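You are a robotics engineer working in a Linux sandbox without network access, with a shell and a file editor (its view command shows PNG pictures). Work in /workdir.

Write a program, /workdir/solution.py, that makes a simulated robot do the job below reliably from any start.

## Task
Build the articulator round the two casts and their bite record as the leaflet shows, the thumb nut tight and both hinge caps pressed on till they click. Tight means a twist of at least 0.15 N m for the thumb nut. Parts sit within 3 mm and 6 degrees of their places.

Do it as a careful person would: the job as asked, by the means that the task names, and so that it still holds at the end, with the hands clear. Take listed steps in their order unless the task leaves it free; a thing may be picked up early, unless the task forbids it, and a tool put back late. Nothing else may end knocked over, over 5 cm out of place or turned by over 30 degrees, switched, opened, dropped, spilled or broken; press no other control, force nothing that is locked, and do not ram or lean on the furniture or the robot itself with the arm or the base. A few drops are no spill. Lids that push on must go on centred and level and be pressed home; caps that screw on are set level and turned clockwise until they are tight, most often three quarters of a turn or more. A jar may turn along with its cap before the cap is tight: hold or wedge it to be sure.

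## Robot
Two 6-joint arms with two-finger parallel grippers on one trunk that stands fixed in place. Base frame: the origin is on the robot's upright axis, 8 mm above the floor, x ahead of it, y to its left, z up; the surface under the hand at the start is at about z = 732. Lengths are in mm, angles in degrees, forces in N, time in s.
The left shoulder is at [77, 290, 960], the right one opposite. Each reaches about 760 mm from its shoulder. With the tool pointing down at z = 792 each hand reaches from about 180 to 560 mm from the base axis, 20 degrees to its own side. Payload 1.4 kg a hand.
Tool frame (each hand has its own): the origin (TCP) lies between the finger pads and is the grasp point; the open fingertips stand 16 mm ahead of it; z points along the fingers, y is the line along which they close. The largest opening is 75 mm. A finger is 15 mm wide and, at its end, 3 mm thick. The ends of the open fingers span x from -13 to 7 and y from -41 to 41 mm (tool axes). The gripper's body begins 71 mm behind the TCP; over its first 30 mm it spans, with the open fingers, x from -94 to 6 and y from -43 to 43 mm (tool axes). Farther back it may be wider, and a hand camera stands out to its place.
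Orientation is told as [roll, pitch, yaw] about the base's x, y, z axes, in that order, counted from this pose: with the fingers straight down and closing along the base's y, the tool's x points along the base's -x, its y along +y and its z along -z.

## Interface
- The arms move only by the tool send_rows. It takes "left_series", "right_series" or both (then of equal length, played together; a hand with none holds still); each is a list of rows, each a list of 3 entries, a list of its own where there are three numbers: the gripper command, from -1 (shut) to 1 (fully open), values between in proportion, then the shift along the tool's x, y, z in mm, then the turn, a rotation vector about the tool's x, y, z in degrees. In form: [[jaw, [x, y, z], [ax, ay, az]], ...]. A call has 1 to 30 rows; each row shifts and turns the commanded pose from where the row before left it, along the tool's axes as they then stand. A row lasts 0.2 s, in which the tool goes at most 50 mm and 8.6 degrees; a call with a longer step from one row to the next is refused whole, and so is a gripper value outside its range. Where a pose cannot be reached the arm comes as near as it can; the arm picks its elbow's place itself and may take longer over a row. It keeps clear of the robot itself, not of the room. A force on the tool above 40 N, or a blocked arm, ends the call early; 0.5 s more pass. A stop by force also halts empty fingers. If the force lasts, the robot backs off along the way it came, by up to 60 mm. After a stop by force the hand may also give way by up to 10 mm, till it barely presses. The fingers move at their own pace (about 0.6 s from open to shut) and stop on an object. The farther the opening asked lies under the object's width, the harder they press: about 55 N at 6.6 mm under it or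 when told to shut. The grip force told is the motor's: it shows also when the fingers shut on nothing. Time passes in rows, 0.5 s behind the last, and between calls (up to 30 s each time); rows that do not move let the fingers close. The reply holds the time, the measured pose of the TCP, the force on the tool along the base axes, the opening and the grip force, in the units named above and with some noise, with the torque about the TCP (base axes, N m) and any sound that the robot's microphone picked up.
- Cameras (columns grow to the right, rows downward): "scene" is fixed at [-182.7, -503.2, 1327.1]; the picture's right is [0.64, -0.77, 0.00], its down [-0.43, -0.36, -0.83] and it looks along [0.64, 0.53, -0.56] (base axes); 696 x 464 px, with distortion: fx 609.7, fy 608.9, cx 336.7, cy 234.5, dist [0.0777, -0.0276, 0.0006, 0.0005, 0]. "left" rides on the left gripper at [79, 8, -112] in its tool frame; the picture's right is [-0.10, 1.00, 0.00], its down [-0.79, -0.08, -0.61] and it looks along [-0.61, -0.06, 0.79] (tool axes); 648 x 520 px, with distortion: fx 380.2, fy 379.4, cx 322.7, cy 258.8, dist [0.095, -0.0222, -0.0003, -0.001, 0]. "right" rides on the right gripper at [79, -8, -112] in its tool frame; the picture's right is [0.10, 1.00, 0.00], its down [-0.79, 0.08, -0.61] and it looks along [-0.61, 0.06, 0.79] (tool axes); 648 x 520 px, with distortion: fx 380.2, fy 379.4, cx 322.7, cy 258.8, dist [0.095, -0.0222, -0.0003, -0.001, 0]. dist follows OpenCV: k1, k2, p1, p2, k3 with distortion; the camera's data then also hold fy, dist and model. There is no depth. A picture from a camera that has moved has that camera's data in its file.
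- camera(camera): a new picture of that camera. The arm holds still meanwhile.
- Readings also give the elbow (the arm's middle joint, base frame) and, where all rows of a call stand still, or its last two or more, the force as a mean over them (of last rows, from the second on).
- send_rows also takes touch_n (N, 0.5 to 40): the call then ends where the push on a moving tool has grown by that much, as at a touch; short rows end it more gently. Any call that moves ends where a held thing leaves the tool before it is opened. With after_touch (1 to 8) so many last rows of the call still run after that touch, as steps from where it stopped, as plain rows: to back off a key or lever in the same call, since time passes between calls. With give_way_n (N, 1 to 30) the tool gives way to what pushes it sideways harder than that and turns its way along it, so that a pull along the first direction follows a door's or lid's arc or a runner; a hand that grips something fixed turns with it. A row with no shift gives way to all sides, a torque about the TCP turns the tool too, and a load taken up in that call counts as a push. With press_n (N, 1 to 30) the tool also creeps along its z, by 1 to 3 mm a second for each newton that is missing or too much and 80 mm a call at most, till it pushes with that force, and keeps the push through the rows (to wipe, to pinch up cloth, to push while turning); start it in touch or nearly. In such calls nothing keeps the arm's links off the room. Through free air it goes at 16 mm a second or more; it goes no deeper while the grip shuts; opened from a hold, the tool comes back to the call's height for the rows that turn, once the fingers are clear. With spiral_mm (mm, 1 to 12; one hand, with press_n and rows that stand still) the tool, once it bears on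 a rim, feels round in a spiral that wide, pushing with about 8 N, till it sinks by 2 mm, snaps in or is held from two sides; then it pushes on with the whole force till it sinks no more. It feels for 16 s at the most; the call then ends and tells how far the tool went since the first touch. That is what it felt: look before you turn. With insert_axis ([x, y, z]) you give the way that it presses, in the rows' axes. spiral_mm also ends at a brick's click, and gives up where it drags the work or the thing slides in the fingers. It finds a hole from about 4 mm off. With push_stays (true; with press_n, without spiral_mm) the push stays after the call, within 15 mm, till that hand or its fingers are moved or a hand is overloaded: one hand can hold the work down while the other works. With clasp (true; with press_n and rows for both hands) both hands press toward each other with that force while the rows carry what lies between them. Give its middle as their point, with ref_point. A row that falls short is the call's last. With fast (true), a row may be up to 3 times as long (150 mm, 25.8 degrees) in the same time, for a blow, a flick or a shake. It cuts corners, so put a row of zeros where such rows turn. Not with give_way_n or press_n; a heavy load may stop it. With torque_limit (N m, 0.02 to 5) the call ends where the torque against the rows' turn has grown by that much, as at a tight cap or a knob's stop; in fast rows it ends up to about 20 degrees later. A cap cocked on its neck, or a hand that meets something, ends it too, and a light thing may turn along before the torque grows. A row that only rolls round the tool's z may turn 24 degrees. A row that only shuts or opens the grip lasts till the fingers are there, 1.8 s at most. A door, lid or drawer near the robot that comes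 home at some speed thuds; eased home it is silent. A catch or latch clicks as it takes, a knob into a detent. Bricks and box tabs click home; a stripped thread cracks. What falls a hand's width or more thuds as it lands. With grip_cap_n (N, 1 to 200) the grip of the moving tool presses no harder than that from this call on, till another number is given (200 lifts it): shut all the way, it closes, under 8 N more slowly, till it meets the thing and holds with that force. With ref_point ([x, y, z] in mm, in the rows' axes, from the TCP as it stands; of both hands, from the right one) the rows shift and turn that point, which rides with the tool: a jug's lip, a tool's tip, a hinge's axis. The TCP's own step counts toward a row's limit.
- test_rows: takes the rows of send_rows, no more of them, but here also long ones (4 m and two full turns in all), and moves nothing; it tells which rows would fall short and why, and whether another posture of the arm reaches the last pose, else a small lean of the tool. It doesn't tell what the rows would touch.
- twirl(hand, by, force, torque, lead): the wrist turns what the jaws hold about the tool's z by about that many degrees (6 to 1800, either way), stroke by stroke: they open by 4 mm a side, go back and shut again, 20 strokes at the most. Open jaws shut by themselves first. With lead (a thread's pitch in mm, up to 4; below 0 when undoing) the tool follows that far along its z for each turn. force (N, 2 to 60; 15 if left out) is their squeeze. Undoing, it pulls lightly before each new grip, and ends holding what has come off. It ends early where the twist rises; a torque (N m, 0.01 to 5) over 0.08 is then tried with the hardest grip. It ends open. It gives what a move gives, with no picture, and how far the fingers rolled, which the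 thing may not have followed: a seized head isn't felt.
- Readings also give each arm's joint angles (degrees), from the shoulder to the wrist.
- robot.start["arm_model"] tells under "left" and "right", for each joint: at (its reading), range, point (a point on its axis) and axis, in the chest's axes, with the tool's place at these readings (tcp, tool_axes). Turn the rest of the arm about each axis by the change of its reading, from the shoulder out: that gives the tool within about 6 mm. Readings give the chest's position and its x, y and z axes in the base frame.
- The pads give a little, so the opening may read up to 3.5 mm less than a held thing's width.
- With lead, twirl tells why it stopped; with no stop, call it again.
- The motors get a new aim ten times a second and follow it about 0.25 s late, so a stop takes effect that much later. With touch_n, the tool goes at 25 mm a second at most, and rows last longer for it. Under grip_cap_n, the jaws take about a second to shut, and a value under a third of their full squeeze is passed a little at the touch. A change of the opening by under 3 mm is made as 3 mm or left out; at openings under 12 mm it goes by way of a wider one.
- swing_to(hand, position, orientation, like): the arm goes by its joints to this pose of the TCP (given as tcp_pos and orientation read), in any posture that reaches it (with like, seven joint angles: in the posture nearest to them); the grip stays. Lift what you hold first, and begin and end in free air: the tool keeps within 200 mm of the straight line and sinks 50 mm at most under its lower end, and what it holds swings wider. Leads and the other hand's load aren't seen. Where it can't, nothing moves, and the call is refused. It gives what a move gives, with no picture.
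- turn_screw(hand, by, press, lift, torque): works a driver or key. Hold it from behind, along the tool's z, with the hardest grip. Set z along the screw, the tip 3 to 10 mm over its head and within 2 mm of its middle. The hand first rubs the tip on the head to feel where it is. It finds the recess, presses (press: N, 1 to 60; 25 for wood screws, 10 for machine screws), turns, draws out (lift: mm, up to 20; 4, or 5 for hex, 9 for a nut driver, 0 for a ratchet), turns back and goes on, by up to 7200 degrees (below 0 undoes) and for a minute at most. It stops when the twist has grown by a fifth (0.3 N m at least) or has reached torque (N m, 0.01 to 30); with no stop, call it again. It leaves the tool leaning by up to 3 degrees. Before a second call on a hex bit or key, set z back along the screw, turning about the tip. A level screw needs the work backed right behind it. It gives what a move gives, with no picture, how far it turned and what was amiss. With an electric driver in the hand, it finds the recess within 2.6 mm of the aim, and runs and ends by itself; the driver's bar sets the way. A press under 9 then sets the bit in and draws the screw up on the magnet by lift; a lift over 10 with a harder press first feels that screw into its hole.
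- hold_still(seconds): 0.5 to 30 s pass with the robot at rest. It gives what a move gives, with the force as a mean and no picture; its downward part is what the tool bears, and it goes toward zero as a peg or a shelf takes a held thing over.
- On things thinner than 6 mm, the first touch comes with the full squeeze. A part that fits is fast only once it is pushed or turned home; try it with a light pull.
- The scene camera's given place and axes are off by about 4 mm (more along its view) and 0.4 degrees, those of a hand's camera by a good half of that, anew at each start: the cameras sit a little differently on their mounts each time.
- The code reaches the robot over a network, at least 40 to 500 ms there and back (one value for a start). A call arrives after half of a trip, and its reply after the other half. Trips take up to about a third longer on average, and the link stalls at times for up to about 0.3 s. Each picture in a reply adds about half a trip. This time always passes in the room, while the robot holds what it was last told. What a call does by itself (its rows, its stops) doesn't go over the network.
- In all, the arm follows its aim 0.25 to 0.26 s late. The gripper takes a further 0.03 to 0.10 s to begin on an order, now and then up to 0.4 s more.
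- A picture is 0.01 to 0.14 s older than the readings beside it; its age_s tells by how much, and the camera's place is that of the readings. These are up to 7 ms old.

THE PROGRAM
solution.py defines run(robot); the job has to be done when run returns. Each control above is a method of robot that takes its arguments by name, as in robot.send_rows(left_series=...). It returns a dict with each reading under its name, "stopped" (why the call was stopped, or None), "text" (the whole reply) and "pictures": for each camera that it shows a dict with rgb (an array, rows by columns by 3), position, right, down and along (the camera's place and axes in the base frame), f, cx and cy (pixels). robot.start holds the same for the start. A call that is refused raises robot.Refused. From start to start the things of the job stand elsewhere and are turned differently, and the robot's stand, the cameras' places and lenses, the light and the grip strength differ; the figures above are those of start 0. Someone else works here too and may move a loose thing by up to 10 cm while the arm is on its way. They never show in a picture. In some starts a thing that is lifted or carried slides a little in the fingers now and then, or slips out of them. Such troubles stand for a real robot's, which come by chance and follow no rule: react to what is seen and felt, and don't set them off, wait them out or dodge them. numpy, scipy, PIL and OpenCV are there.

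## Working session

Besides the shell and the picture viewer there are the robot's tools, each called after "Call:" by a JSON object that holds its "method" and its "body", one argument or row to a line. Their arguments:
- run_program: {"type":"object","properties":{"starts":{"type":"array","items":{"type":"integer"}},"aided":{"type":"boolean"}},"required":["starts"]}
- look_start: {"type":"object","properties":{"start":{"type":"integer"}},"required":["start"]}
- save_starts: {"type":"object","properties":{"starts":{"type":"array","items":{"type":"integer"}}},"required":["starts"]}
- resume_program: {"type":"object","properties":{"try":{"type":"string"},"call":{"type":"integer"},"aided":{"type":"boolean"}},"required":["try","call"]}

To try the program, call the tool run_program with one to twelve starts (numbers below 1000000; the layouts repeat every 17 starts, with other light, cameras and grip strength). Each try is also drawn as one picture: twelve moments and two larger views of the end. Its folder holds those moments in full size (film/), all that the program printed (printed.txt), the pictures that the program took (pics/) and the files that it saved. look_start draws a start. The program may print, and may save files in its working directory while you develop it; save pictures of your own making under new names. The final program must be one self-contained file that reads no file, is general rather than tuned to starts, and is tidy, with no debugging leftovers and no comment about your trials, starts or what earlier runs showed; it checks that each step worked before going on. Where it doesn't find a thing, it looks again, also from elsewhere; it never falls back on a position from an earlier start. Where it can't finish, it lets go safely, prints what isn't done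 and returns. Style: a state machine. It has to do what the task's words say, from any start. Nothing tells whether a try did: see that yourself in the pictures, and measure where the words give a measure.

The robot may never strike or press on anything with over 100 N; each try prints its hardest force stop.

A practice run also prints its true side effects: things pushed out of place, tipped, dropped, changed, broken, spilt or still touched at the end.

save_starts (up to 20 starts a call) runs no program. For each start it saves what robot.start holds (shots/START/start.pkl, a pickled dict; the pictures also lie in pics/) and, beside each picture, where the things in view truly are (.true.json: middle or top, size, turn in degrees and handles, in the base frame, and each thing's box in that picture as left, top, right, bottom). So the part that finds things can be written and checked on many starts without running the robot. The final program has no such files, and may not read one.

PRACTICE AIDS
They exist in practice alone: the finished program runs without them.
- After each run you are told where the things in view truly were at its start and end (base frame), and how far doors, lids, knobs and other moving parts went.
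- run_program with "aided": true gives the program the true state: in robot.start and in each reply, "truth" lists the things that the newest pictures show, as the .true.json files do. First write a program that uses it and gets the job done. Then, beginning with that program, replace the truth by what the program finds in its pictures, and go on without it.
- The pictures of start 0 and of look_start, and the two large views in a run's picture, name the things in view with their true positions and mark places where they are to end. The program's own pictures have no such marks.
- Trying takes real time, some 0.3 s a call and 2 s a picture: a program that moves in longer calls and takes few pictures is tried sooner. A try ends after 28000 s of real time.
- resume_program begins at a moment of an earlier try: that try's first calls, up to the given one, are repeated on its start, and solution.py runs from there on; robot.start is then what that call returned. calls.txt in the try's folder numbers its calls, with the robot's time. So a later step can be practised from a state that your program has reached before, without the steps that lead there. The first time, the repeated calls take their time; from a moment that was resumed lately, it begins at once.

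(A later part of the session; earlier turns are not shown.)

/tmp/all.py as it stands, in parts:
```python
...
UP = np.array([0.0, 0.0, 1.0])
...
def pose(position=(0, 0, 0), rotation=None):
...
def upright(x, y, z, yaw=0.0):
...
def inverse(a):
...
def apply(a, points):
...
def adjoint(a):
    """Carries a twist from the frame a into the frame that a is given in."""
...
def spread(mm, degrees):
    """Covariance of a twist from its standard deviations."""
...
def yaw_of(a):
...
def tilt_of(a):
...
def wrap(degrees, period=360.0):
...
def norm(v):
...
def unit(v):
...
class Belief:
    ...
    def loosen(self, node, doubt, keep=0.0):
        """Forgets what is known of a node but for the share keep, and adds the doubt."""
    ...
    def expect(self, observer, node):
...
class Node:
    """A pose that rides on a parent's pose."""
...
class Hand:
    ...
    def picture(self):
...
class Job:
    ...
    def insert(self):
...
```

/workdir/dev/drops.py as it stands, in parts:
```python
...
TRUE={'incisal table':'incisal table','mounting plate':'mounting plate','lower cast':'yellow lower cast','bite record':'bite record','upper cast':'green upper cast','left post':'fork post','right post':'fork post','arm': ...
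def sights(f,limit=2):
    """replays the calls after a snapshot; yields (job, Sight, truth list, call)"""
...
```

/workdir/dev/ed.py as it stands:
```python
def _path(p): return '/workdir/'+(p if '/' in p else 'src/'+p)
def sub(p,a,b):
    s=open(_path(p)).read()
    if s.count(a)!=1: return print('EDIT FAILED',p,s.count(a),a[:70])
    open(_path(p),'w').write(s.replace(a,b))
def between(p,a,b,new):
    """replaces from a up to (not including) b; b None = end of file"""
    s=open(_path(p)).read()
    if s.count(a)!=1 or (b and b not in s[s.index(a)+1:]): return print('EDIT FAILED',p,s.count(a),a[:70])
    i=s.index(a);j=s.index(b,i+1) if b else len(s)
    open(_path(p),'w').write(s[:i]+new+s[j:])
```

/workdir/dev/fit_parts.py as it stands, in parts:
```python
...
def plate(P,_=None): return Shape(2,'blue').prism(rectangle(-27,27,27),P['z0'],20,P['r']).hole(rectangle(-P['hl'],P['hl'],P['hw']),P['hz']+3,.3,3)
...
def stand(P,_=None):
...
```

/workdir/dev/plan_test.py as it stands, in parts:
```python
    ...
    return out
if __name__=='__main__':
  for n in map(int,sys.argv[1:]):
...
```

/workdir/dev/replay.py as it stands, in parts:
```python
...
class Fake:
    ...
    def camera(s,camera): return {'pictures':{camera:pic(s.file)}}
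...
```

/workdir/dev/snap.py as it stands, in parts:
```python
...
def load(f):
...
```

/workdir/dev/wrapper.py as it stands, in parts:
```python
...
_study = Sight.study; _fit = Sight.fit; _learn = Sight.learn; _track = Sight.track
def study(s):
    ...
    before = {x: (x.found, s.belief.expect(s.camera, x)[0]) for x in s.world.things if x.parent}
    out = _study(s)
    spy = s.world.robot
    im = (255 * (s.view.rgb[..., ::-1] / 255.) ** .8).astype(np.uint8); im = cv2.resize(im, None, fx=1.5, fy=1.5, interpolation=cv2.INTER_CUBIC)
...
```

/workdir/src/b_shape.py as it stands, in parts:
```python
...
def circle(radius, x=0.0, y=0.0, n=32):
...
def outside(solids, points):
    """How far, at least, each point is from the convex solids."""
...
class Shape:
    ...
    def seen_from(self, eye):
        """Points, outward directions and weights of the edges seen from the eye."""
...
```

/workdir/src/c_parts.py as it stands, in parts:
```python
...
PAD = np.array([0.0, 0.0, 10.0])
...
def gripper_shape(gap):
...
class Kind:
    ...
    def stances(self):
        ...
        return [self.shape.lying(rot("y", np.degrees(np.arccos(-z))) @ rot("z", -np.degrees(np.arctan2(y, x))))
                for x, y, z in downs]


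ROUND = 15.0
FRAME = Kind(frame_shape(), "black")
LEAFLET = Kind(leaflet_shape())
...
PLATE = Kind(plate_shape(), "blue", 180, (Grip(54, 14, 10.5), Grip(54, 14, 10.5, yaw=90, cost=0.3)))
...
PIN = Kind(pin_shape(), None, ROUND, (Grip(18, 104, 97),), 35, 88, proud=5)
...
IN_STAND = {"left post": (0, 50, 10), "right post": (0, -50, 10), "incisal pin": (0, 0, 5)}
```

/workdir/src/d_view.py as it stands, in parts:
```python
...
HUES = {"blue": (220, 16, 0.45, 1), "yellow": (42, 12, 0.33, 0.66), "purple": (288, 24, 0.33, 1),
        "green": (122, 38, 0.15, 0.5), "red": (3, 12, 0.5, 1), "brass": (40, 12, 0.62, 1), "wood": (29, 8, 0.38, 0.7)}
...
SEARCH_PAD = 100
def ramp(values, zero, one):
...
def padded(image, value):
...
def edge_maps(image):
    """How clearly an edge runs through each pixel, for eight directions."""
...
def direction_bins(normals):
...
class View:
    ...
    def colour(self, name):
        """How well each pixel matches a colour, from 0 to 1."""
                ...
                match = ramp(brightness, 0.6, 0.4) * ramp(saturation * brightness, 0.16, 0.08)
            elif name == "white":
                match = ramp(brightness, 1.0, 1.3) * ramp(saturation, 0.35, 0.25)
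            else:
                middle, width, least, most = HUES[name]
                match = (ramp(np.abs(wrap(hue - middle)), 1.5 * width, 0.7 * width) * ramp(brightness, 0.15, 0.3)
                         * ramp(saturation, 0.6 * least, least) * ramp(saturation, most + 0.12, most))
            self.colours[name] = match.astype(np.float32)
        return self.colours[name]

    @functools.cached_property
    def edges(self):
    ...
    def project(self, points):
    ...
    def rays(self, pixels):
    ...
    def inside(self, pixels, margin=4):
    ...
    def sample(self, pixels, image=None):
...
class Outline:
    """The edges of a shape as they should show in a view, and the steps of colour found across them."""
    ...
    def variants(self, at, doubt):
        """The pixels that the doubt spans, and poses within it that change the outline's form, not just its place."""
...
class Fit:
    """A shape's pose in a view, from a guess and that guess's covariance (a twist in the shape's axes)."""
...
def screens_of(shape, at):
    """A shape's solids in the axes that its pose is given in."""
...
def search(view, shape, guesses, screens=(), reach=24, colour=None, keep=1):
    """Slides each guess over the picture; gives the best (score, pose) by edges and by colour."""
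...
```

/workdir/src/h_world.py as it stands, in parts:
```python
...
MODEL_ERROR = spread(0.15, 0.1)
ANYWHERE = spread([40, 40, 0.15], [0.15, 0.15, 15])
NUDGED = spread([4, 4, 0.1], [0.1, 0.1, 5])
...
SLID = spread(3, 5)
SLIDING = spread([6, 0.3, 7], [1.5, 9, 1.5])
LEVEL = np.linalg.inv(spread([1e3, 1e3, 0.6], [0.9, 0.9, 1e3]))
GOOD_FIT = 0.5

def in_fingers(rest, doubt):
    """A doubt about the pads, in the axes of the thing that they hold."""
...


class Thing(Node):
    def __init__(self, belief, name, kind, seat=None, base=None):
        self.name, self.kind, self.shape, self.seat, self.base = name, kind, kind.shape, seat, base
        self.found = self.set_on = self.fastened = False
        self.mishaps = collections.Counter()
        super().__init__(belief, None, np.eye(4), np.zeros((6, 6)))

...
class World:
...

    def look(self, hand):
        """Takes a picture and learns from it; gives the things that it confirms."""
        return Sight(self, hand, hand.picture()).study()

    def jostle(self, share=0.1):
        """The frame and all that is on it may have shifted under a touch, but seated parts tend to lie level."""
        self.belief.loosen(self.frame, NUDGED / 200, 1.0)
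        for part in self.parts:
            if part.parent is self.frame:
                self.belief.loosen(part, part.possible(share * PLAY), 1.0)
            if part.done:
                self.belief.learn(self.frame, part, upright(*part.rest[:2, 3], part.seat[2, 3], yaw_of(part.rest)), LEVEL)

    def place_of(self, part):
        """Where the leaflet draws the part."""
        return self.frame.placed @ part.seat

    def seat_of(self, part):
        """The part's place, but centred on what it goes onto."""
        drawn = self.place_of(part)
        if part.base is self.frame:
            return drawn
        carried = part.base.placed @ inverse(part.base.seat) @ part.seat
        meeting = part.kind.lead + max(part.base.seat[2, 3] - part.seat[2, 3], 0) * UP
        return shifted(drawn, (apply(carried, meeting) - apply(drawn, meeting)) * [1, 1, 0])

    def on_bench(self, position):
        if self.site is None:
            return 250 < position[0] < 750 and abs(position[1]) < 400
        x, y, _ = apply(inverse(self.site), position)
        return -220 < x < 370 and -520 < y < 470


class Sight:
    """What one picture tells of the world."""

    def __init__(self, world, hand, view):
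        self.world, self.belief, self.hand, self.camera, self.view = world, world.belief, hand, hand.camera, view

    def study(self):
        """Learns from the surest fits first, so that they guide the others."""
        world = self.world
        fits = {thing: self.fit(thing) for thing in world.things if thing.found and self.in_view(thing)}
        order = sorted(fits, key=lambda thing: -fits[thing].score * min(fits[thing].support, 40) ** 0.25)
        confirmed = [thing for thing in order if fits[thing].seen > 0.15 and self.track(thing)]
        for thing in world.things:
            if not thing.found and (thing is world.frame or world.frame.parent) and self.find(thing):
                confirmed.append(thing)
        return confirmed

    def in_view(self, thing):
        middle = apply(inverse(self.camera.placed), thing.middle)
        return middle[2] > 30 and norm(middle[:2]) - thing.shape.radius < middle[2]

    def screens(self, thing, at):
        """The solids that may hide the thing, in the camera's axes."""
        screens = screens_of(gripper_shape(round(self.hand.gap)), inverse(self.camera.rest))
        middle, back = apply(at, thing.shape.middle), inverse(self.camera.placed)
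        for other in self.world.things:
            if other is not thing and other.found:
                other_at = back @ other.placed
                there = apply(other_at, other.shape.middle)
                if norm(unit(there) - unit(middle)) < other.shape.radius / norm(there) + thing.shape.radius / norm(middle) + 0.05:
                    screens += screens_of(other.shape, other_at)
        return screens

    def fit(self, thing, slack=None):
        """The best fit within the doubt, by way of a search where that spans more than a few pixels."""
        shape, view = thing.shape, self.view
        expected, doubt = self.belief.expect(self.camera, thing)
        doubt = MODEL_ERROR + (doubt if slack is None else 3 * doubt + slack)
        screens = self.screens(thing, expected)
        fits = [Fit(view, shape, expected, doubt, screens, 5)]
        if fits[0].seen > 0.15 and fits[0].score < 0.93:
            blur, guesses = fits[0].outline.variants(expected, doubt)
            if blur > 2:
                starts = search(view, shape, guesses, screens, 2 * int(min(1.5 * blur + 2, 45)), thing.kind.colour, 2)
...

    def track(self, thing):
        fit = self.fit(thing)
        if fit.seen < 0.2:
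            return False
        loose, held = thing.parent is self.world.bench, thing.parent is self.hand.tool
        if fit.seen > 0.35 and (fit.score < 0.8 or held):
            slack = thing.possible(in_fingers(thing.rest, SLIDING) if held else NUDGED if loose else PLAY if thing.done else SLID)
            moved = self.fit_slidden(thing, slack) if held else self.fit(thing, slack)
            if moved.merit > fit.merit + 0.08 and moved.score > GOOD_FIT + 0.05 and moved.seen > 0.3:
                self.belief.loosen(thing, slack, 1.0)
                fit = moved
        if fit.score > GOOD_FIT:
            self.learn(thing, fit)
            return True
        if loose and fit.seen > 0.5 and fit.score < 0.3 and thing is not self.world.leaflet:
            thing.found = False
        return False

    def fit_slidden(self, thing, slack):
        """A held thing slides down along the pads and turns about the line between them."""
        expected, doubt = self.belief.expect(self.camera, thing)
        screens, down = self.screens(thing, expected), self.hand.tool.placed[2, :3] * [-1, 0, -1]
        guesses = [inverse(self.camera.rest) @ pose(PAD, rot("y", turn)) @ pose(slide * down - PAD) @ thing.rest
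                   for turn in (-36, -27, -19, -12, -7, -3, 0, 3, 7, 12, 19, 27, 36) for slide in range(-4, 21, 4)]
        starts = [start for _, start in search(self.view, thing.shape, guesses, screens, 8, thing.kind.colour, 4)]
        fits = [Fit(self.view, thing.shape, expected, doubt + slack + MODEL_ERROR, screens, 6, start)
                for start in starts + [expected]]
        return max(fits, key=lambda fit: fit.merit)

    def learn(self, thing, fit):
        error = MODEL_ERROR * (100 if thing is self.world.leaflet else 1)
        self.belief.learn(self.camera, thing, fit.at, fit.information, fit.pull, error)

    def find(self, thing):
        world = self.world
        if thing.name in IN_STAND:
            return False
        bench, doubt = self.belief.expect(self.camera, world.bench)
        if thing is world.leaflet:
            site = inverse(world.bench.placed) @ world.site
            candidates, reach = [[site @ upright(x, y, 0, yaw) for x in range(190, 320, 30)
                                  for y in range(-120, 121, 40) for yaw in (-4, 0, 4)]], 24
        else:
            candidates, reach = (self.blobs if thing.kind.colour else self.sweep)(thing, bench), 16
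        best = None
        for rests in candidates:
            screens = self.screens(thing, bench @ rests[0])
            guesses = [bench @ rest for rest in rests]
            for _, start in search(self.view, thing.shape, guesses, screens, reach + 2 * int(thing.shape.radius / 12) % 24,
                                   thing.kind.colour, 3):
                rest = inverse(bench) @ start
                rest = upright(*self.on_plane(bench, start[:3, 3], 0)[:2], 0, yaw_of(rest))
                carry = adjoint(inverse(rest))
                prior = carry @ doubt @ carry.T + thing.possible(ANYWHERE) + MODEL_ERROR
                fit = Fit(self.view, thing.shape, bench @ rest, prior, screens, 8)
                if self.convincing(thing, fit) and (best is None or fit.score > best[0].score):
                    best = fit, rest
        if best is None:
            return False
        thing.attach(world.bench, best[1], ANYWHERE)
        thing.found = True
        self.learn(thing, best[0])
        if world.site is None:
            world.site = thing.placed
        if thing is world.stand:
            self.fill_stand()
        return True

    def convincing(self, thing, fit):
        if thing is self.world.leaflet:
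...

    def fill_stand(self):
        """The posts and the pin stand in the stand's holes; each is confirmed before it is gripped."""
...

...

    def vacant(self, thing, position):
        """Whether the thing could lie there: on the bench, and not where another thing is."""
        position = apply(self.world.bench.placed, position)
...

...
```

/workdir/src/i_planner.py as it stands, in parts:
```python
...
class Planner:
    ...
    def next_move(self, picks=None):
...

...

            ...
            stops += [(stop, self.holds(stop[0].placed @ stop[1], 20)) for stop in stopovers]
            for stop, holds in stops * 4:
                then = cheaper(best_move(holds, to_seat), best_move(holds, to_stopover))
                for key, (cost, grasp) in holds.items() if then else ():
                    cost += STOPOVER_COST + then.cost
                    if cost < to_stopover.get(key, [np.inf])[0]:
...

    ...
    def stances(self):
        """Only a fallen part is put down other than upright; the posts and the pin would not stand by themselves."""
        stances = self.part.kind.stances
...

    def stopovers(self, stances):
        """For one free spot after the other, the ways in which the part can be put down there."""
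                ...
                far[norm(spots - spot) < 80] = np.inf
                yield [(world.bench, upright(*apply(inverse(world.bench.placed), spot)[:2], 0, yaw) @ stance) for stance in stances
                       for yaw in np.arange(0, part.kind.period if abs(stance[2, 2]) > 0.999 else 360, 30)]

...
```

```bash
cd /workdir/dev && sed -n 1,72p replay.py | cut -c1-220 | head -50
```

```text
"""python3 dev/replay.py run [-v] [upto=N] [show=N,N]: replays the pictures of an aided run through the present perception"""
import sys,os,glob,json,re,pickle
os.environ['OPENBLAS_NUM_THREADS']='1'
text=''.join(open(f).read()+'\n' for f in sorted(glob.glob('/workdir/src/*.py')))+open('/workdir/dev/wrapper.py').read()
exec(compile(text,'all','exec'));open('/tmp/all.py','w').write(text)
TRUE={'incisal table':'incisal table','mounting plate':'mounting plate','lower cast':'yellow lower cast','bite record':'bite record','upper cast':'green upper cast','left post':'fork post','right post':'fork post','arm':
MID={'incisal table':11,'mounting plate':10,'yellow lower cast':20.5,'bite record':5.5,'green upper cast':30.3,'fork post':57,'articulator arm':6,'thumb nut':7,'hinge cap':7.5,'incisal pin':57}
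def pic(f):
    d=json.load(open(f[:-3]+'json'));d['rgb']=cv2.imread(f)[...,::-1];return d
class Fake:
    Refused=RuntimeError;pics=0;clock=0;truth=[]
    def camera(s,camera): return {'pictures':{camera:pic(s.file)}}
def replay(name,verbose=False,upto=9999,show=()):
    global JOB
    d='/workdir/runs/'+name;calls=pickle.load(open(d+'/calls.pkl','rb'));lines=open(d+'/log.txt').read().split('\n')
    files=[f for f in sorted(glob.glob(d+'/pics/*.png'),key=lambda f:int(os.path.basename(f).split('_')[0])) if '/000_' not in f]
    r=Fake();r.start=pickle.load(open(d+'/start.pkl','rb')) if os.path.exists(d+'/start.pkl') else pickle.load(open('/workdir/shots/%s/start.pkl'%name.split('start')[1],'rb'))
    r.start['pictures']={h:pic(d+'/pics/000_%s.png'%h) for h in SIDE}
    JOB=job=Job(r);w=job.world;events={}
    for l in lines:
        m=re.match(r'([A-Z_]+) ([a-z ]*) #(\d+)',l)
        if m: events.setdefault(int(m[3]),[]).append((m[1],m[2]))
        m=re.match(r'    creep #(\d+).*push 5',l)
        if m: events.setdefault(int(m[1]),[]).append(('JOSTLE',''))
    snaps=sorted(glob.glob(d+'/s*_lift.pkl') or glob.glob(d+'/s*_insert.pkl'));out=[];frame=None;state=''
    os.makedirs('/tmp/rp',exist_ok=True);os.chdir('/tmp/rp')
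    for i,(what,k,rep) in enumerate(calls[:upto]):
        r.n=i+1
        for ev,part in events.get(i,[]):
            if ev!='JOSTLE': state=ev
            if part: job.part=w.named[part]
            if ev=='JOSTLE': w.jostle()
            if ev=='LIFT':
                f=[s for s in snaps if int(os.path.basename(s)[1:5])>=i]
                if not f: return out
                u=_U(open(f[0],'rb'));u.spy=r;m=u.load().move;job.hand=getattr(w,m.hand.name)
                stop=m.stopover and (w.frame if isinstance(m.stopover[0],Thing) else w.bench,m.stopover[1])
                job.move=Move(m.cost,job.hand,m.grip,min((t@m.pick for t in job.part.turns()),key=lambda p:norm(to_twist(inverse(job.hand.tool.placed)@job.part.placed@p)[3:])),m.place,stop);job.take_hold()
            if ev=='RELEASE': job.give_up_hold()
            if ev=='CHOOSE' and job.part and job.part.parent is w.frame and not job.move.stopover: job.part.set_on=True
            if ev=='SEARCH' and not job.held and job.part.parent: w.belief.loosen(job.part,job.part.possible(SLID),1.0)
            if ev in('GRIP_NUT','STRAIGHTEN_CAST','CENTRE_ARM','TRUE_UP','PRESS'): w.jostle(.5)
        if what!='camera': getattr(w,k.get('hand') or ('left' if 'left_series' in k else 'right')).take(rep)
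        else:
            r.file=files[r.pics];r.pics+=1;h=getattr(w,k['camera'])
            if state=='PREPARE': w.study_fingers(h);continue
            Sight.study=study if r.n in show or verbose else (lambda s:(setattr(s,'fits',{}),setattr(s,'learned',{}),_study(s))[2])
            globals()['SIGHT']=Sight(w,h,h.picture())
            if r.n==upto: return SIGHT
            _log.clear();seen=SIGHT.study()
```

```bash
cd /workdir/dev && python3 - <<'E'
from ed import *
sub('h_world.py','''SLIDING = spread''','''TUMBLED = spread(5, [10, 10, 6])
SLIDING = spread''')
sub('h_world.py','''ANYWHERE =''','''CAMERA_ERROR = spread(0.5, 0.15)
ANYWHERE =''')
between('h_world.py','def in_fingers','class Thing','''def carried(doubt, frame):
    """A doubt about a frame, in the axes that the frame is given in."""
    return adjoint(frame) @ doubt @ adjoint(frame).T


def in_fingers(rest, doubt):
    return carried(doubt, inverse(rest) @ pose(PAD))


def about_middle(shape, rest, doubt):
    return carried(doubt, pose(shape.middle, rest[:3, :3].T))


''')
sub('h_world.py','''        self.found = self.set_on = self.fastened = False
''','''        self.found = self.fallen = self.set_on = self.fastened = False
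        self.lead_over_twin = 0.0
''')
sub('h_world.py','''    def look(self, hand):
        """Takes a picture and learns from it; gives the things that it confirms."""
        return Sight(self, hand, hand.picture()).study()
''','''    def look(self, hand):
        sight = Sight(self, hand, hand.picture())
        sight.study()
        return sight

    def locate(self, part, sights):
        """Finds a part that may lie in any way: each sight proposes poses, and all of them together judge each pose."""
        proposals = [(self.bench.placed @ rest, first) for first, sight in enumerate(sights)
                     for rest in sight.proposals(part, part.kind.stances)[:8]]
        if part.found:
            proposals.append((part.placed, 0))
        verdicts = [self.judge(part, placed, sights[first:] + sights[:first]) for placed, first in proposals]
        evidence, placed = max(verdicts, key=lambda verdict: verdict[0], default=(0, None))
        part.found = evidence > 0
        if part.found:
            parent = next((holder for holder, place in self.sockets(part)
                           if norm(apply(placed - holder.placed @ place, part.shape.middle)) < 10), self.bench)
            part.attach(parent, inverse(parent.placed) @ placed, spread(1.5, 3))
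        return part.found

    def judge(self, part, placed, sights):
        """Fits a pose to all the sights; gives how strongly they speak for it, and the pose."""
        belief = Belief()
        node = Node(belief, None, placed, part.possible(about_middle(part.shape, placed, TUMBLED)))
        eyes = {sight: Node(belief, None, sight.eye, CAMERA_ERROR) for sight in sights}
        for sight, eye in eyes.items():
            fit = sight.fit_near(part, *belief.expect(eye, node))
            if fit.seen > 0.25 and fit.score > 0.4:
                belief.learn(eye, node, fit.at, fit.information, fit.pull, 25 * MODEL_ERROR)
        fits = [sight.fit_near(part, inverse(sight.eye) @ node.placed, 4 * MODEL_ERROR) for sight in sights]
        witnesses = sum(fit.seen for sight, fit in zip(sights, fits) if fit.score > GOOD_FIT and sight.coloured(part, fit))
        likely = witnesses > 1.1 and self.vacant(part, apply(node.placed, part.shape.middle))
        return likely * sum(fit.evidence for fit in fits), node.placed

    def sockets(self, part):
        """What the part can be stuck into, and where."""
        holes = [(self.stand, turn @ pose(IN_STAND[part.name])) for turn in self.stand.turns() if part.name in IN_STAND]
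        return holes + [(self.frame, other.seat) for other in self.parts if other.kind is part.kind]

    def solids(self, but):
        return [planes for thing in self.things if thing.found and thing is not but
                for planes in screens_of(thing.shape, thing.placed)]

    def vacant(self, thing, position):
        """Whether the thing could lie there: over the bench, and not where another thing is."""
        return self.on_bench(position) and outside(self.solids(thing), position) > 2
''')
between('h_world.py','    def __init__(self, world, hand, view):','    def track(self','''    def __init__(self, world, hand, view):
        self.world, self.belief, self.hand, self.camera, self.view = world, world.belief, hand, hand.camera, view
        self.eye, self.gripper = hand.camera.placed, gripper_shape(round(hand.gap))
        self.confirmed = []

    def study(self):
        """Learns from the surest fits first, so that they guide the others."""
        world = self.world
        fits = {thing: self.fit(thing) for thing in world.things if thing.found and self.in_view(thing)}
        for thing in sorted(fits, key=lambda thing: -fits[thing].score * min(fits[thing].support, 40) ** 0.25):
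            if fits[thing].seen > 0.15:
                self.track(thing)
        for thing in world.things:
            if not (thing.found or thing.fallen or thing.name in IN_STAND) and (thing is world.frame or world.frame.parent):
                self.find(thing)

    def in_view(self, thing):
        middle = apply(inverse(self.eye), thing.middle)
        return middle[2] > 30 and norm(middle[:2]) - thing.shape.radius < middle[2]

    def screens(self, thing, at):
        """The solids that may hide the thing, in the camera's axes."""
        screens = screens_of(self.gripper, inverse(self.camera.rest))
        middle, back = apply(at, thing.shape.middle), inverse(self.eye)
        for other in self.world.things:
            if other is not thing and other.found:
                other_at = back @ other.placed
                there = apply(other_at, other.shape.middle)
                if norm(unit(there) - unit(middle)) < other.shape.radius / norm(there) + thing.shape.radius / norm(middle) + 0.05:
                    screens += screens_of(other.shape, other_at)
        return screens

    def fit(self, thing, slack=None):
        expected, doubt = self.belief.expect(self.camera, thing)
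        return self.fit_near(thing, expected, doubt if slack is None else 3 * doubt + slack)

    def fit_near(self, thing, expected, doubt):
        """The best fit within the doubt, by way of a search where that spans more than a few pixels."""
        shape, view, doubt, screens = thing.shape, self.view, doubt + MODEL_ERROR, self.screens(thing, expected)
        fits = [Fit(view, shape, expected, doubt, screens, 5)]
        if fits[0].seen > 0.15 and fits[0].score < 0.93:
            blur, guesses = fits[0].outline.variants(expected, doubt)
            if blur > 2:
                starts = search(view, shape, guesses, screens, 2 * int(min(1.5 * blur + 2, 45)), thing.kind.colour, 2)
                fits += [Fit(view, shape, expected, doubt, screens, 6, start) for _, start in starts]
        return max(fits, key=lambda fit: fit.merit)

''')
between('h_world.py','    def track(self','    def fit_slidden','''    def track(self, thing):
        fit = self.fit(thing)
        loose, held = thing.parent is self.world.bench, thing.parent is self.hand.tool
        if fit.seen > 0.35 and (fit.score < 0.8 or held):
            slack = thing.possible(in_fingers(thing.rest, SLIDING) if held else PLAY if thing.done else
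                                   about_middle(thing.shape, thing.rest, NUDGED) if loose and not thing.fallen else SLID)
            moved = self.fit_slidden(thing, slack) if held else self.fit(thing, slack)
            if moved.merit > fit.merit + 0.08 and moved.score > GOOD_FIT + 0.05 and moved.seen > 0.3:
                self.belief.loosen(thing, slack, 1.0)
                fit = moved
        if fit.score > GOOD_FIT and fit.seen > 0.2:
            self.learn(thing, fit)
            if thing.kind is PLATE and loose:
                self.tell_from_twin(thing, fit.at)
        elif loose and fit.seen > 0.5 and fit.score < 0.3 and thing is not self.world.leaflet:
            thing.found = False

    def tell_from_twin(self, plate, at):
        """A quarter turn leaves the plate's outline as it is; only its recess and its foot tell which way it lies."""
        quarter, screens = upright(0, 0, 0, 90), self.screens(plate, at)
        own, twin = (Fit(self.view, plate.shape, guess, 10 * MODEL_ERROR, screens, 4).evidence for guess in (at, at @ quarter))
        plate.lead_over_twin = 0.8 * plate.lead_over_twin + own - twin
        if plate.lead_over_twin < 0:
            plate.lead_over_twin *= -1
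            plate.attach(plate.parent, plate.rest @ quarter, spread(1, 1))

''')
between('h_world.py','    def learn(self, thing, fit):','    def fill_stand','''    def learn(self, thing, fit):
        error = MODEL_ERROR * (100 if thing is self.world.leaflet else 1)
        self.belief.learn(self.camera, thing, fit.at, fit.information, fit.pull, error)
        self.eye = self.camera.placed
        self.confirmed.append(thing)

    def find(self, thing):
        """Looks for a thing that stands upright anywhere on the bench."""
        world, finds = self.world, []
        bench, doubt = self.belief.expect(self.camera, world.bench)
        for rest in self.proposals(thing, [np.eye(4)])[:10]:
            prior = carried(doubt, inverse(rest)) + thing.possible(ANYWHERE) + MODEL_ERROR
            fit = Fit(self.view, thing.shape, bench @ rest, prior, self.screens(thing, bench @ rest), 8)
            score, seen = (0.45, 0.2) if thing is world.leaflet else (0.6, 0.6)
            if fit.score > score and fit.seen > seen and self.coloured(thing, fit):
                finds.append((fit, rest))
        if not finds:
            return
        fit, rest = max(finds, key=lambda find: find[0].score)
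        thing.attach(world.bench, rest, ANYWHERE)
        thing.found, thing.lead_over_twin = True, 0.0
        self.learn(thing, fit)
        if world.site is None:
            world.site = thing.placed
        if thing is world.stand:
            self.fill_stand()

    def coloured(self, thing, fit):
        inner = (fit.outline.pixels - 3 * fit.outline.normals)[fit.outline.contour]
        return not thing.kind.colour or self.view.sample(inner[None], self.view.colour(thing.kind.colour)).mean() > 0.3

    def proposals(self, thing, stances):
        """Poses over the bench in which the thing would fit the picture, the likeliest first."""
        world, shape, found = self.world, thing.shape, []
        bench, reach = inverse(self.eye) @ world.bench.placed, 16 + 2 * int(min(shape.radius / 12, 14))
        spots = self.behind_frame if thing is world.leaflet else self.blobs if thing.kind.colour else self.sweep
        for stance in stances:
            for rests in spots(thing, bench, stance):
                guesses = [bench @ rest @ stance for rest in rests]
                for score, start in search(self.view, shape, guesses, self.screens(thing, guesses[0]), reach, thing.kind.colour, 3):
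                    start = start @ inverse(stance)
                    position = self.on_plane(bench, start[:3, 3], rests[0][2, 3])
                    found.append((score, upright(*position, yaw_of(inverse(bench) @ start)) @ stance))
        return [rest for _, rest in sorted(found, key=lambda item: -item[0])]

''')
between('h_world.py','''    def vacant(self, thing, position):
        """Whether the thing could lie there: on the bench''',None,'''    def behind_frame(self, *_):
        site = inverse(self.world.bench.placed) @ self.world.site
        yield [site @ upright(x, y, 0, yaw) for x in range(190, 320, 30) for y in range(-120, 121, 40) for yaw in (-4, 0, 4)]

    def blobs(self, thing, bench, stance):
        """For each patch of the thing's colour and size, the ways in which it might lie there; once fallen, also on top of things."""
        world, shape = self.world, thing.shape
        mask = (self.view.colour(thing.kind.colour) > 0.5).astype(np.uint8)
        for corners in self.gripper.corners:
            hull = cv2.convexHull(self.view.project(apply(inverse(self.camera.rest), corners)).astype(np.int32))
            cv2.polylines(cv2.fillConvexPoly(mask, hull, 0), [hull], True, 0, 9)
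        mask = cv2.morphologyEx(mask, cv2.MORPH_OPEN, np.ones((3, 3), np.uint8))
        _, _, stats, centres = cv2.connectedComponentsWithStats(mask)
        middle, solids, found = apply(stance, shape.middle)[2], world.solids(thing), []
        for area, ray in zip(stats[1:, cv2.CC_STAT_AREA], self.view.rays(centres)[1:]):
            for floor in range(0, 121 if thing.fallen else 1, 15):
                position = self.on_plane(bench, ray, floor + middle)
                size = shape.radius * self.view.focal[0] / max(apply(bench, position)[2], 1)
                there = apply(world.bench.placed, position)
                if 0.3 < area / size ** 2 < 5 and world.vacant(thing, there):
                    if not floor or outside(solids, there - middle * UP) < 8:
                        yaws = thing.kind.yaws(stance, 15 if shape.radius < 60 else 7.5)
                        found.append((-area, [upright(*position[:2], floor, yaw) for yaw in yaws]))
        return [rests for _, rests in sorted(found, key=lambda item: item[0])[:8]]

    def sweep(self, thing, bench, stance, cell=1.5):
        """The likeliest places of the thing's outline, in the picture redrawn as if taken from straight above."""
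        middle = apply(stance, thing.shape.middle)[2]
        y, x = np.mgrid[-560:660:cell, 180:860:cell].astype(np.float32)
        height = middle if thing.kind.period == ROUND else 2 * middle
        pixels = self.view.project(apply(bench, np.stack([x, y, np.full_like(x, height)], -1)))
        rows, columns = np.nonzero(self.view.inside(pixels))
        if middle > 20 or not len(rows):
            return []
        window = np.s_[rows.min():rows.max() + 1, columns.min():columns.max() + 1]
        x, y, pixels = x[window], y[window], pixels[window]
        shown = padded(self.view.inside(pixels).astype(np.float32), 0)
        maps = [layer * shown for layer in edge_maps(self.view.sample(pixels))]
        points, _, outward, _, contour = thing.shape.seen_from(1e4 * stance[2, :3] + 1)
        chosen = np.flatnonzero(contour)[::max(1, contour.sum() // 60)]
        found = []
        for yaw in thing.kind.yaws(stance, 4):
            turned = upright(0, 0, 0, yaw) @ stance
            offsets = np.round(apply(turned, points[chosen]) / cell).astype(int) + SEARCH_PAD
            score = sum(maps[b][row:row + x.shape[0]:2, column:column + x.shape[1]:2]
                        for b, (column, row, _) in zip(direction_bins(outward[chosen] @ turned[:3, :3].T), offsets))
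            _, top, _, (column, row) = cv2.minMaxLoc(score)
            position = np.array([x[2 * row, 2 * column], y[2 * row, 2 * column], middle])
            if top > 0.4 * len(chosen) and self.world.vacant(thing, apply(self.world.bench.placed, position)):
                found.append((-top, [upright(*position[:2], 0, yaw)]))
        return [rests for _, rests in sorted(found, key=lambda item: item[0])[:12 if thing.fallen else 4]]
''')
sub('c_parts.py','''                for x, y, z in downs]
''','''                for x, y, z in downs]

    def yaws(self, stance, step):
        return np.arange(0, self.period if abs(stance[2, 2]) > 0.999 else 360, step)
''')
sub('i_planner.py','''@ stance) for stance in stances
                       for yaw in np.arange(0, part.kind.period if abs(stance[2, 2]) > 0.999 else 360, 30)]''','''@ stance)
                       for stance in stances for yaw in part.kind.yaws(stance, 30)]''')
between('i_planner.py','''        """Only a fallen part is put down''','    def stopovers','''        """A part is put down no farther from upright than it lies; only the pin, which would not stand, is laid down."""
        low, high = (45, 135) if self.part.kind is PIN else (0, tilt_of(self.part.placed) + 25)
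        return [stance for stance in self.part.kind.stances if low <= tilt_of(stance) < high]

''')
sub('i_planner.py','''            for stop, holds in stops * 4:
''','''            for stop, holds in stops * 4:
                wobble = (apply(stop[1], self.part.shape.middle)[2] / 25) ** 2 * (stop[0] is self.world.bench)
''')
sub('i_planner.py','cost += STOPOVER_COST + then.cost','cost += STOPOVER_COST + wobble + then.cost')
sub('dev/wrapper.py','    out = _study(s)\n','    _study(s); out = s.confirmed\n')
E
cat > loc_test.py <<'E'
"""python3 loc_test.py run... [only=name] : locate on the drop snapshots"""
from drops import *
only=[a[5:] for a in sys.argv if a.startswith('only=')]
os.makedirs('/tmp/rp',exist_ok=True)
def fix(j):
    for t in j.world.things:
        for k,v in dict(fallen=False,lead_over_twin=0.,mishaps=collections.Counter()).items():
            if not hasattr(t,k): setattr(t,k,v)
def draw(S,p,placed,name):
    ims=[]
    for s in S:
        im=(255*(s.view.rgb[...,::-1]/255.)**.75).astype(np.uint8);at=inverse(s.eye)@placed;c=s.view.project(apply(at,p.shape.middle));r=p.shape.radius*380/at[2,3]*1.3+15
        M=np.array([[-130/r,0,130+c[0]*130/r],[0,-130/r,130+c[1]*130/r]]);im=cv2.warpAffine(im,M,(260,260),flags=cv2.INTER_CUBIC)
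        if p.found:
            for q in Outline(s.view,p.shape,at,s.screens(p,at),None).pixels: cv2.circle(im,tuple(int(v) for v in M@np.r_[q,1]),0,(0,255,0),-1)
        cv2.putText(im,name,(3,12),0,.4,(0,255,255));ims.append(im)
    cv2.imwrite('/tmp/rp/loc_%s.png'%name,np.hstack(ims))
if __name__=='__main__':
  for run in [a for a in sys.argv[1:] if '=' not in a]:
    for f in sorted(glob.glob(f'/workdir/runs/024_start{run}/s*_dropped.pkl')):
        S=[];T=[]
        if only and not any(o in load(f).part.name for o in only): continue
        for j,s,truth,n in sights(f):
            fix(j);p=j.part;p.fallen=True;s.fits={};s.learned={};_study=sys.modules['snap']._study;_study(s);S.append(s)
            T+=[x for x in truth if x['name']==TRUE[p.name] and norm((x['centre']-p.middle)[:2])<150]
        t=min(T,key=lambda x:norm((x['centre']-p.middle)[:2]),default=None);t0=time.time();ok=j.world.locate(p,S);name='%s_%s'%(run,p.name.replace(' ','')[:6])
        if not t: print(name,'no truth',ok);continue
        good=ok and norm(p.middle-t['centre'])<14 and abs(wrap(tilt_of(p.placed)-t['tilt'],180 if p.kind.reversible else 360))<6
        print(name,'OK' if good else 'BAD','t%d'%t['tilt'],*(((p.middle-t['centre']).round(),'t%.0f'%tilt_of(p.placed)) if ok and not good else ()),'%.0fs'%(time.time()-t0),end='; ',flush=True)
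        draw(S,p,p.placed if ok else pose(t['centre']-p.shape.middle),name)
    print()
E
(python3 loc_test.py 13 14 > /tmp/a.txt & python3 loc_test.py 15 16 > /tmp/b.txt; wait); cat /tmp/a.txt /tmp/b.txt
```

```text
13_leftpo BAD t90 [  0. 127.  -6.] t91 3s; 13_rightp BAD t90 2s; 13_incisa BAD t68 1s; 13_incisa BAD t90 2s; 13_mounti OK t0 11s; 13_lowerc OK t90 11s; 13_upperc OK t0 13s; 13_arm OK t0 6s; 13_thumbn OK t90 1s; 13_leftca BAD t0 1s; 
14_leftpo BAD t90 [181. 235.   2.] t92 4s; 14_rightp BAD t90 4s; 14_incisa BAD t68 [ 97. 221. -18.] t92 2s; 14_mounti OK t180 10s; 14_lowerc BAD t108 [-13.  -6.  -3.] t108 5s; 14_upperc BAD t0 [-19.  -8.  -2.] t0 17s; 14_arm BAD t14 [-22.  -6.  -3.] t13 11s; 14_thumbn BAD t0 [-22.  -8.  -3.] t1 1s; 14_leftca BAD t0 [-21.  -8.  -3.] t2 1s; 14_rightc BAD t90 [-21.  -8.  -1.] t90 1s; 
15_leftpo BAD t96 2s; 15_rightp BAD t90 [-42.  59.  -0.] t82 4s; 15_incisa BAD t68 1s; 15_incisa OK t0 2s; 15_mounti OK t155 8s; 15_lowerc BAD t0 [-15.  -1.  -1.] t1 8s; 15_bitere BAD t0 [-15.  -1.   3.] t1 5s; 15_upperc BAD t0 [-15.  -1.  -1.] t0 18s; 15_incisa BAD t90 [-10.  -1.   2.] t170 2s; 15_lowerc BAD t180 [-15.  -1.   2.] t179 10s; 15_bitere BAD t0 [-16.  -1.   3.] t1 5s; 15_upperc BAD t139 [-15.  -2.   0.] t138 16s; 15_thumbn BAD t90 [-15.  -2.  -0.] t92 1s; 15_leftca BAD t0 [-19.  -3.  -0.] t1 1s; 15_rightc BAD t0 [-19.  -2.   1.] t2 1s; 
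16_leftpo BAD t90 3s; 16_rightp BAD t90 2s; 16_incisa OK t87 2s; 16_incisa OK t0 2s; 16_mounti OK t0 11s; 16_lowerc OK t0 11s; 16_bitere OK t180 7s; 16_upperc OK t0 15s; 16_thumbn OK t0 1s; 16_leftca BAD t0 [ 2. -5. -2.] t179 1s; 
```

```bash
cd /workdir/dev && python3 - <<'E'
from ed import *
sub('dev/loc_test.py',"        good=ok and","        off=np.median([x['centre']-q.middle for x in truth for q in j.world.things if q.found and q is not p and q.name.split()[-1]==x['name'].split()[-1] and norm(x['centre']-q.middle)<35] or [np.zeros(3)],0);t=dict(t,centre=t['centre']-off)\n        good=ok and")
sub('dev/loc_test.py',"p.name.replace(' ','')[:6]","p.name[0]+p.name.split()[-1][:4]")
E
(python3 loc_test.py 13 14 only=post only=inci only=cap > /tmp/a.txt & python3 loc_test.py 15 16 only=post only=inci > /tmp/b.txt; wait); cd /tmp/rp; python3 - <<'E'
import cv2,numpy as np
n='13_lpost 13_rpost 14_lpost 14_rpost 15_lpost 15_rpost 16_lpost 16_rpost 13_ipin 14_ipin 13_itabl 15_itabl'.split()
I=[cv2.imread(f'loc_{x}.png') for x in n];cv2.imwrite('/tmp/m.png',np.vstack([np.hstack(I[i:i+3]) for i in range(0,12,3)]))
E
```

```text
(no output)
```

View /tmp/m.png

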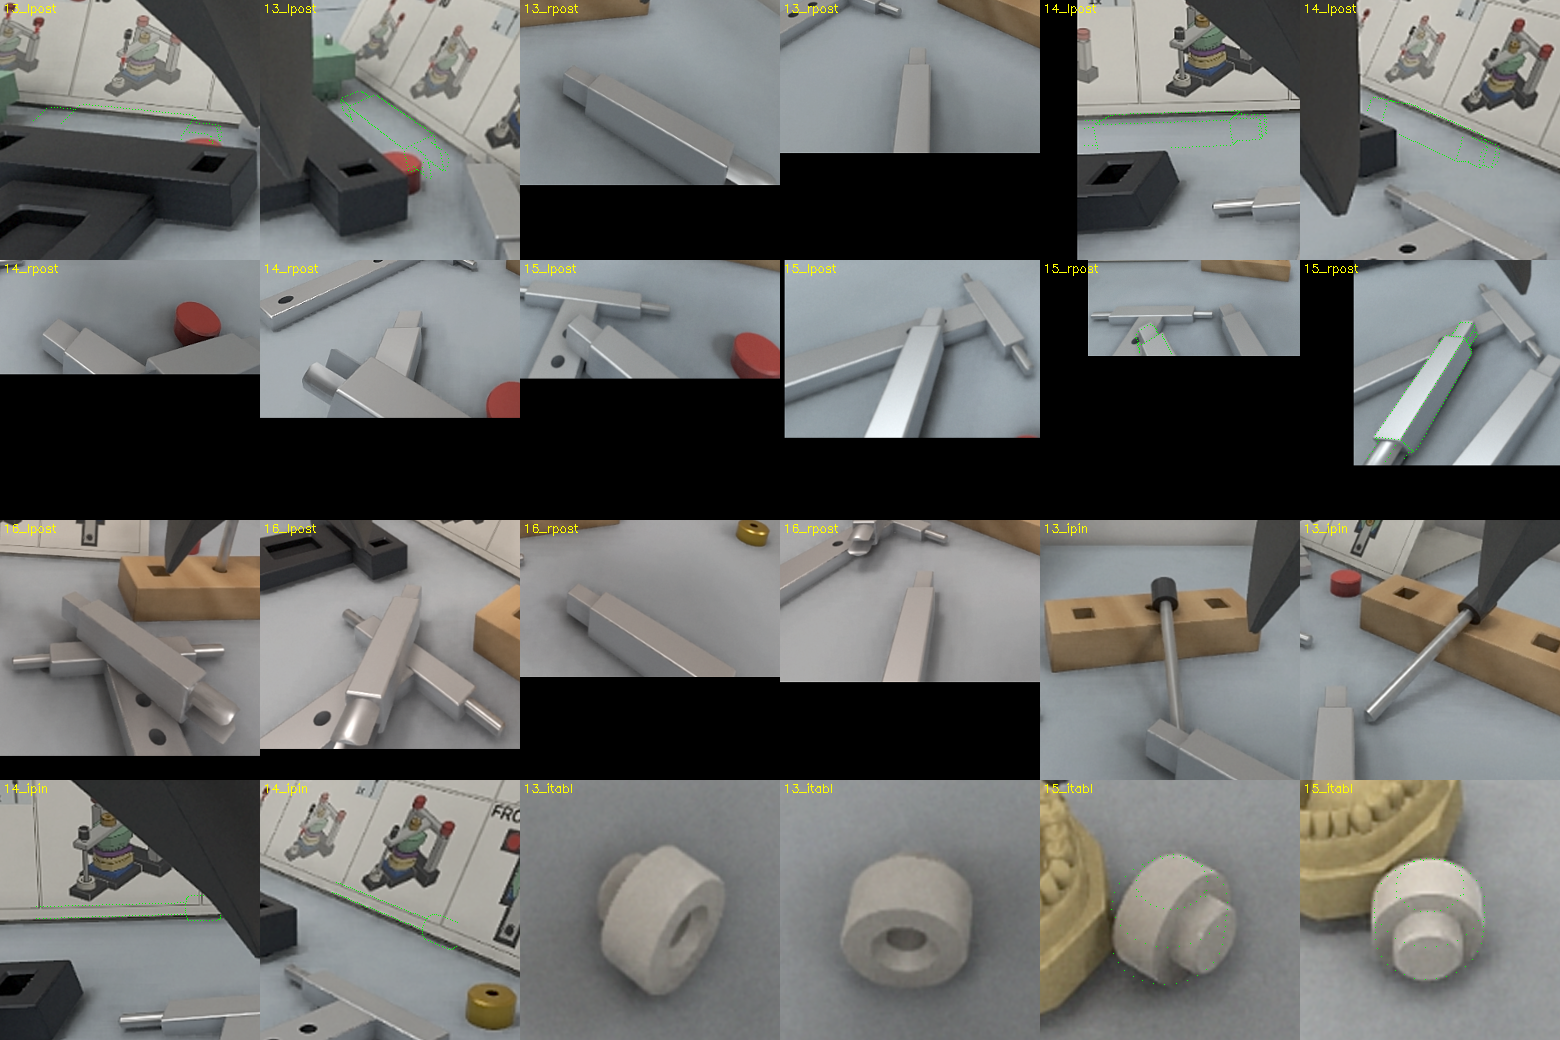

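```bash
cd /workdir/dev && cat > /tmp/t.py <<'E'
import sys;sys.path.insert(0,'/workdir/dev')
from drops import *
for run in sorted(glob.glob('/workdir/runs/02[15]_start*')):
    f=sorted(glob.glob(run+'/s0*_choose.pkl'))[0]
    for j,s,truth,n in sights(f,1):
        p=j.world.named['incisal table'];at=inverse(s.eye)@p.placed;e=inverse(at)[:3,3];a=np.arctan2(e[1],e[0])+np.linspace(-1,1,9)
        H=np.dstack(s.view.tones)
        def hs(P): v=np.median(s.view.sample(np.round(s.view.project(apply(at,P)))[None],H)[0],0);return '%3.0f %.2f %.2f'%tuple(v)
        print(run[-8:],'side',hs(np.c_[15*np.cos(a),15*np.sin(a),0*a+14]),'top',hs(np.c_[11*np.cos(3*a),11*np.sin(3*a),0*a+22]),'bench',hs(np.c_[35*np.cos(a),35*np.sin(a),0*a]))
E
python3 /tmp/t.py
```

```text
_start10 side  27 0.11 0.95 top  28 0.13 1.12 bench 252 0.02 0.82
_start11 side  33 0.12 0.97 top  32 0.15 1.20 bench 202 0.01 0.92
1_start6 side 242 0.01 0.83 top  30 0.02 0.71 bench 214 0.01 0.88
1_start7 side 217 0.01 0.98 top  76 0.01 0.96 bench 154 0.01 0.98
1_start8 side  34 0.13 1.08 top  32 0.15 1.10 bench 209 0.01 0.91
1_start9 side  29 0.09 0.96 top  29 0.09 1.11 bench 220 0.05 0.82
5_start1 side  35 0.08 0.79 top  33 0.08 1.24 bench 210 0.06 0.86
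_start12 side  35 0.12 1.09 top  33 0.14 1.33 bench 219 0.01 0.99
_start13 side  33 0.13 0.94 top  33 0.16 1.16 bench 228 0.01 0.88
_start14 side  37 0.08 0.82 top  33 0.13 0.95 bench 197 0.05 0.78
_start15 side  30 0.14 1.26 top  31 0.14 1.10 bench  72 0.02 0.69
5_start2 side  29 0.11 0.90 top  30 0.14 1.02 bench 229 0.02 0.90
5_start3 side  33 0.12 1.00 top  31 0.14 1.01 bench 211 0.02 0.88
5_start4 side  36 0.11 1.00 top  37 0.10 0.84 bench 203 0.03 0.77
5_start5 side  32 0.13 0.98 top  32 0.16 1.19 bench 267 0.01 0.90
```

```bash
cd /workdir/dev && python3 - <<'E'
from ed import *
between('d_view.py','            elif name == "white":','            self.colours[name] =','''            else:
                middle, width, least, most = HUES[name]
                match = (ramp(np.abs(wrap(hue - middle)), 1.5 * width, 0.7 * width) * ramp(brightness, 0.15, 0.3)
                         * ramp(saturation, 0.6 * least, least) * ramp(saturation, most + 0.12, most))
            if name == "ivory":
                match = np.maximum(match * ramp(brightness, 0.5, 0.7), ramp(brightness, 1.1, 1.4) * ramp(saturation, 0.35, 0.25))
''')
between('d_view.py','HUES =','VIVID','''HUES = {"blue": (220, 16, 0.45, 1), "yellow": (42, 12, 0.33, 0.66), "purple": (288, 24, 0.33, 1), "red": (3, 12, 0.5, 1),
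        "green": (122, 38, 0.15, 0.5), "brass": (40, 12, 0.62, 1), "wood": (29, 8, 0.38, 0.7), "ivory": (33, 20, 0.08, 0.18)}
''')
sub('c_parts.py','"white"','"ivory"')
between('h_world.py','        proposals = [(self.bench.placed @ rest, first)','        evidence, placed = max','''        proposals = []
        for first, sight in enumerate(sights):
            for rest in sight.proposals(part, part.kind.stances)[:16]:
                guess = inverse(sight.eye) @ self.bench.placed @ rest
                doubt = part.possible(about_middle(part.shape, rest, TUMBLED)) + MODEL_ERROR
                fit = Fit(sight.view, part.shape, guess, doubt, sight.screens(part, guess), 8)
                proposals.append((fit.merit * min(fit.seen, 0.7), sight.eye @ fit.at, first))
        proposals = sorted(proposals, key=lambda proposal: -proposal[0])[:24] + [(0, part.placed, 0)] * part.found
        verdicts = [self.judge(part, placed, sights[first:] + sights[:first]) for _, placed, first in proposals]
''')
sub('h_world.py','''            if top > 0.4 * len(chosen) and self.world.vacant(thing, apply(self.world.bench.placed, position)):''','''            if top > 0.4 * len(chosen) and self.world.vacant(thing, apply(self.world.bench.placed, position + 20 * thing.fallen * UP)):''')
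E
cat > loc_all.py <<'E'
from loc_test import *
import snap
for run in [a for a in sys.argv[1:] if '=' not in a]:
    f=glob.glob(f'/workdir/runs/024_start{run}/s*_alldropped.pkl')[0];S=[];T={}
    for j,s,truth,n in sights(f,10):
        w=j.world;fix(j)
        if not S:
            for p in w.parts: p.fallen=True;p.found=False
        s.fits={};s.learned={};snap._study(s);S.append(s)
        for x in truth: T[x['name'],tuple(np.round(np.array(x['centre'])/8))]=x
    T=list(T.values());off=[x['centre'] for x in T if 'frame' in x['name']][0]-w.frame.middle
    for p in sorted(w.parts,key=lambda p:(p.kind.colour is None)+(p.name in IN_STAND)):
        if only and not any(o in p.name for o in only): continue
        t0=time.time();ok=w.locate(p,S);name='%s_%s'%(run,p.name[0]+p.name.split()[-1][:4])
        t=min([x for x in T if x['name']==TRUE[p.name]],key=lambda x:norm(x['centre']-off-p.middle),default=None)
        if not t: print(name,'no truth',ok,end='; ');continue
        good=ok and norm(p.middle+off-t['centre'])<14 and abs(wrap(tilt_of(p.placed)-t['tilt'],180 if p.kind.reversible else 360))<6
        print(name,'OK' if good else 'BAD','t%d'%t['tilt'],*(((p.middle+off-t['centre']).round(),'t%.0f'%tilt_of(p.placed)) if ok and not good else ()),'%.0fs'%(time.time()-t0),end='; ',flush=True)
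        at=p.placed if ok else pose(t['centre']-off-p.shape.middle)
        draw(sorted(S,key=lambda s:norm(s.view.project(apply(inverse(s.eye)@at,p.shape.middle))-[324,150]))[:2],p,at,name)
    print()
E
(timeout 570 python3 loc_all.py 13 14 only=post only=inci only=arm only=cap > /tmp/a.txt & timeout 570 python3 loc_all.py 15 16 only=post only=inci only=arm only=cap > /tmp/b.txt; wait); cat /tmp/a.txt /tmp/b.txt
```

```text
13_itabl OK t90 6s; 13_lcap BAD t0 [ 2. -0. -3.] t178 6s; 13_rcap BAD t0 6s; 13_aarm OK t0 19s; 13_lpost BAD t90 [19. 15. -0.] t89 15s; 13_rpost OK t90 15s; 13_ipin BAD t68 [ 89. 313. -16.] t94 9s; 
14_itabl OK t0 9s; 14_lcap BAD t0 [ 1. -0. -4.] t179 4s; 14_rcap OK t90 4s; 14_aarm OK t14 19s; 14_lpost OK t90 14s; 14_rpost BAD t73 14s; 14_ipin BAD t68 [108. 416. -16.] t87 9s; 
15_itabl OK t90 8s; 15_lcap OK t0 4s; 15_rcap BAD t0 [-2. -1. -1.] t180 4s; 15_aarm OK t0 22s; 15_lpost OK t90 15s; 15_rpost OK t90 16s; 15_ipin BAD t68 [ 69. 149. -13.] t92 9s; 
16_itabl OK t0 9s; 16_lcap OK t0 4s; 16_rcap OK t0 4s; 16_aarm OK t0 20s; 16_lpost OK t90 15s; 16_rpost BAD t90 [36. 13. -3.] t92 17s; 16_ipin BAD t87 [-197.   77.    2.] t87 8s; 
```

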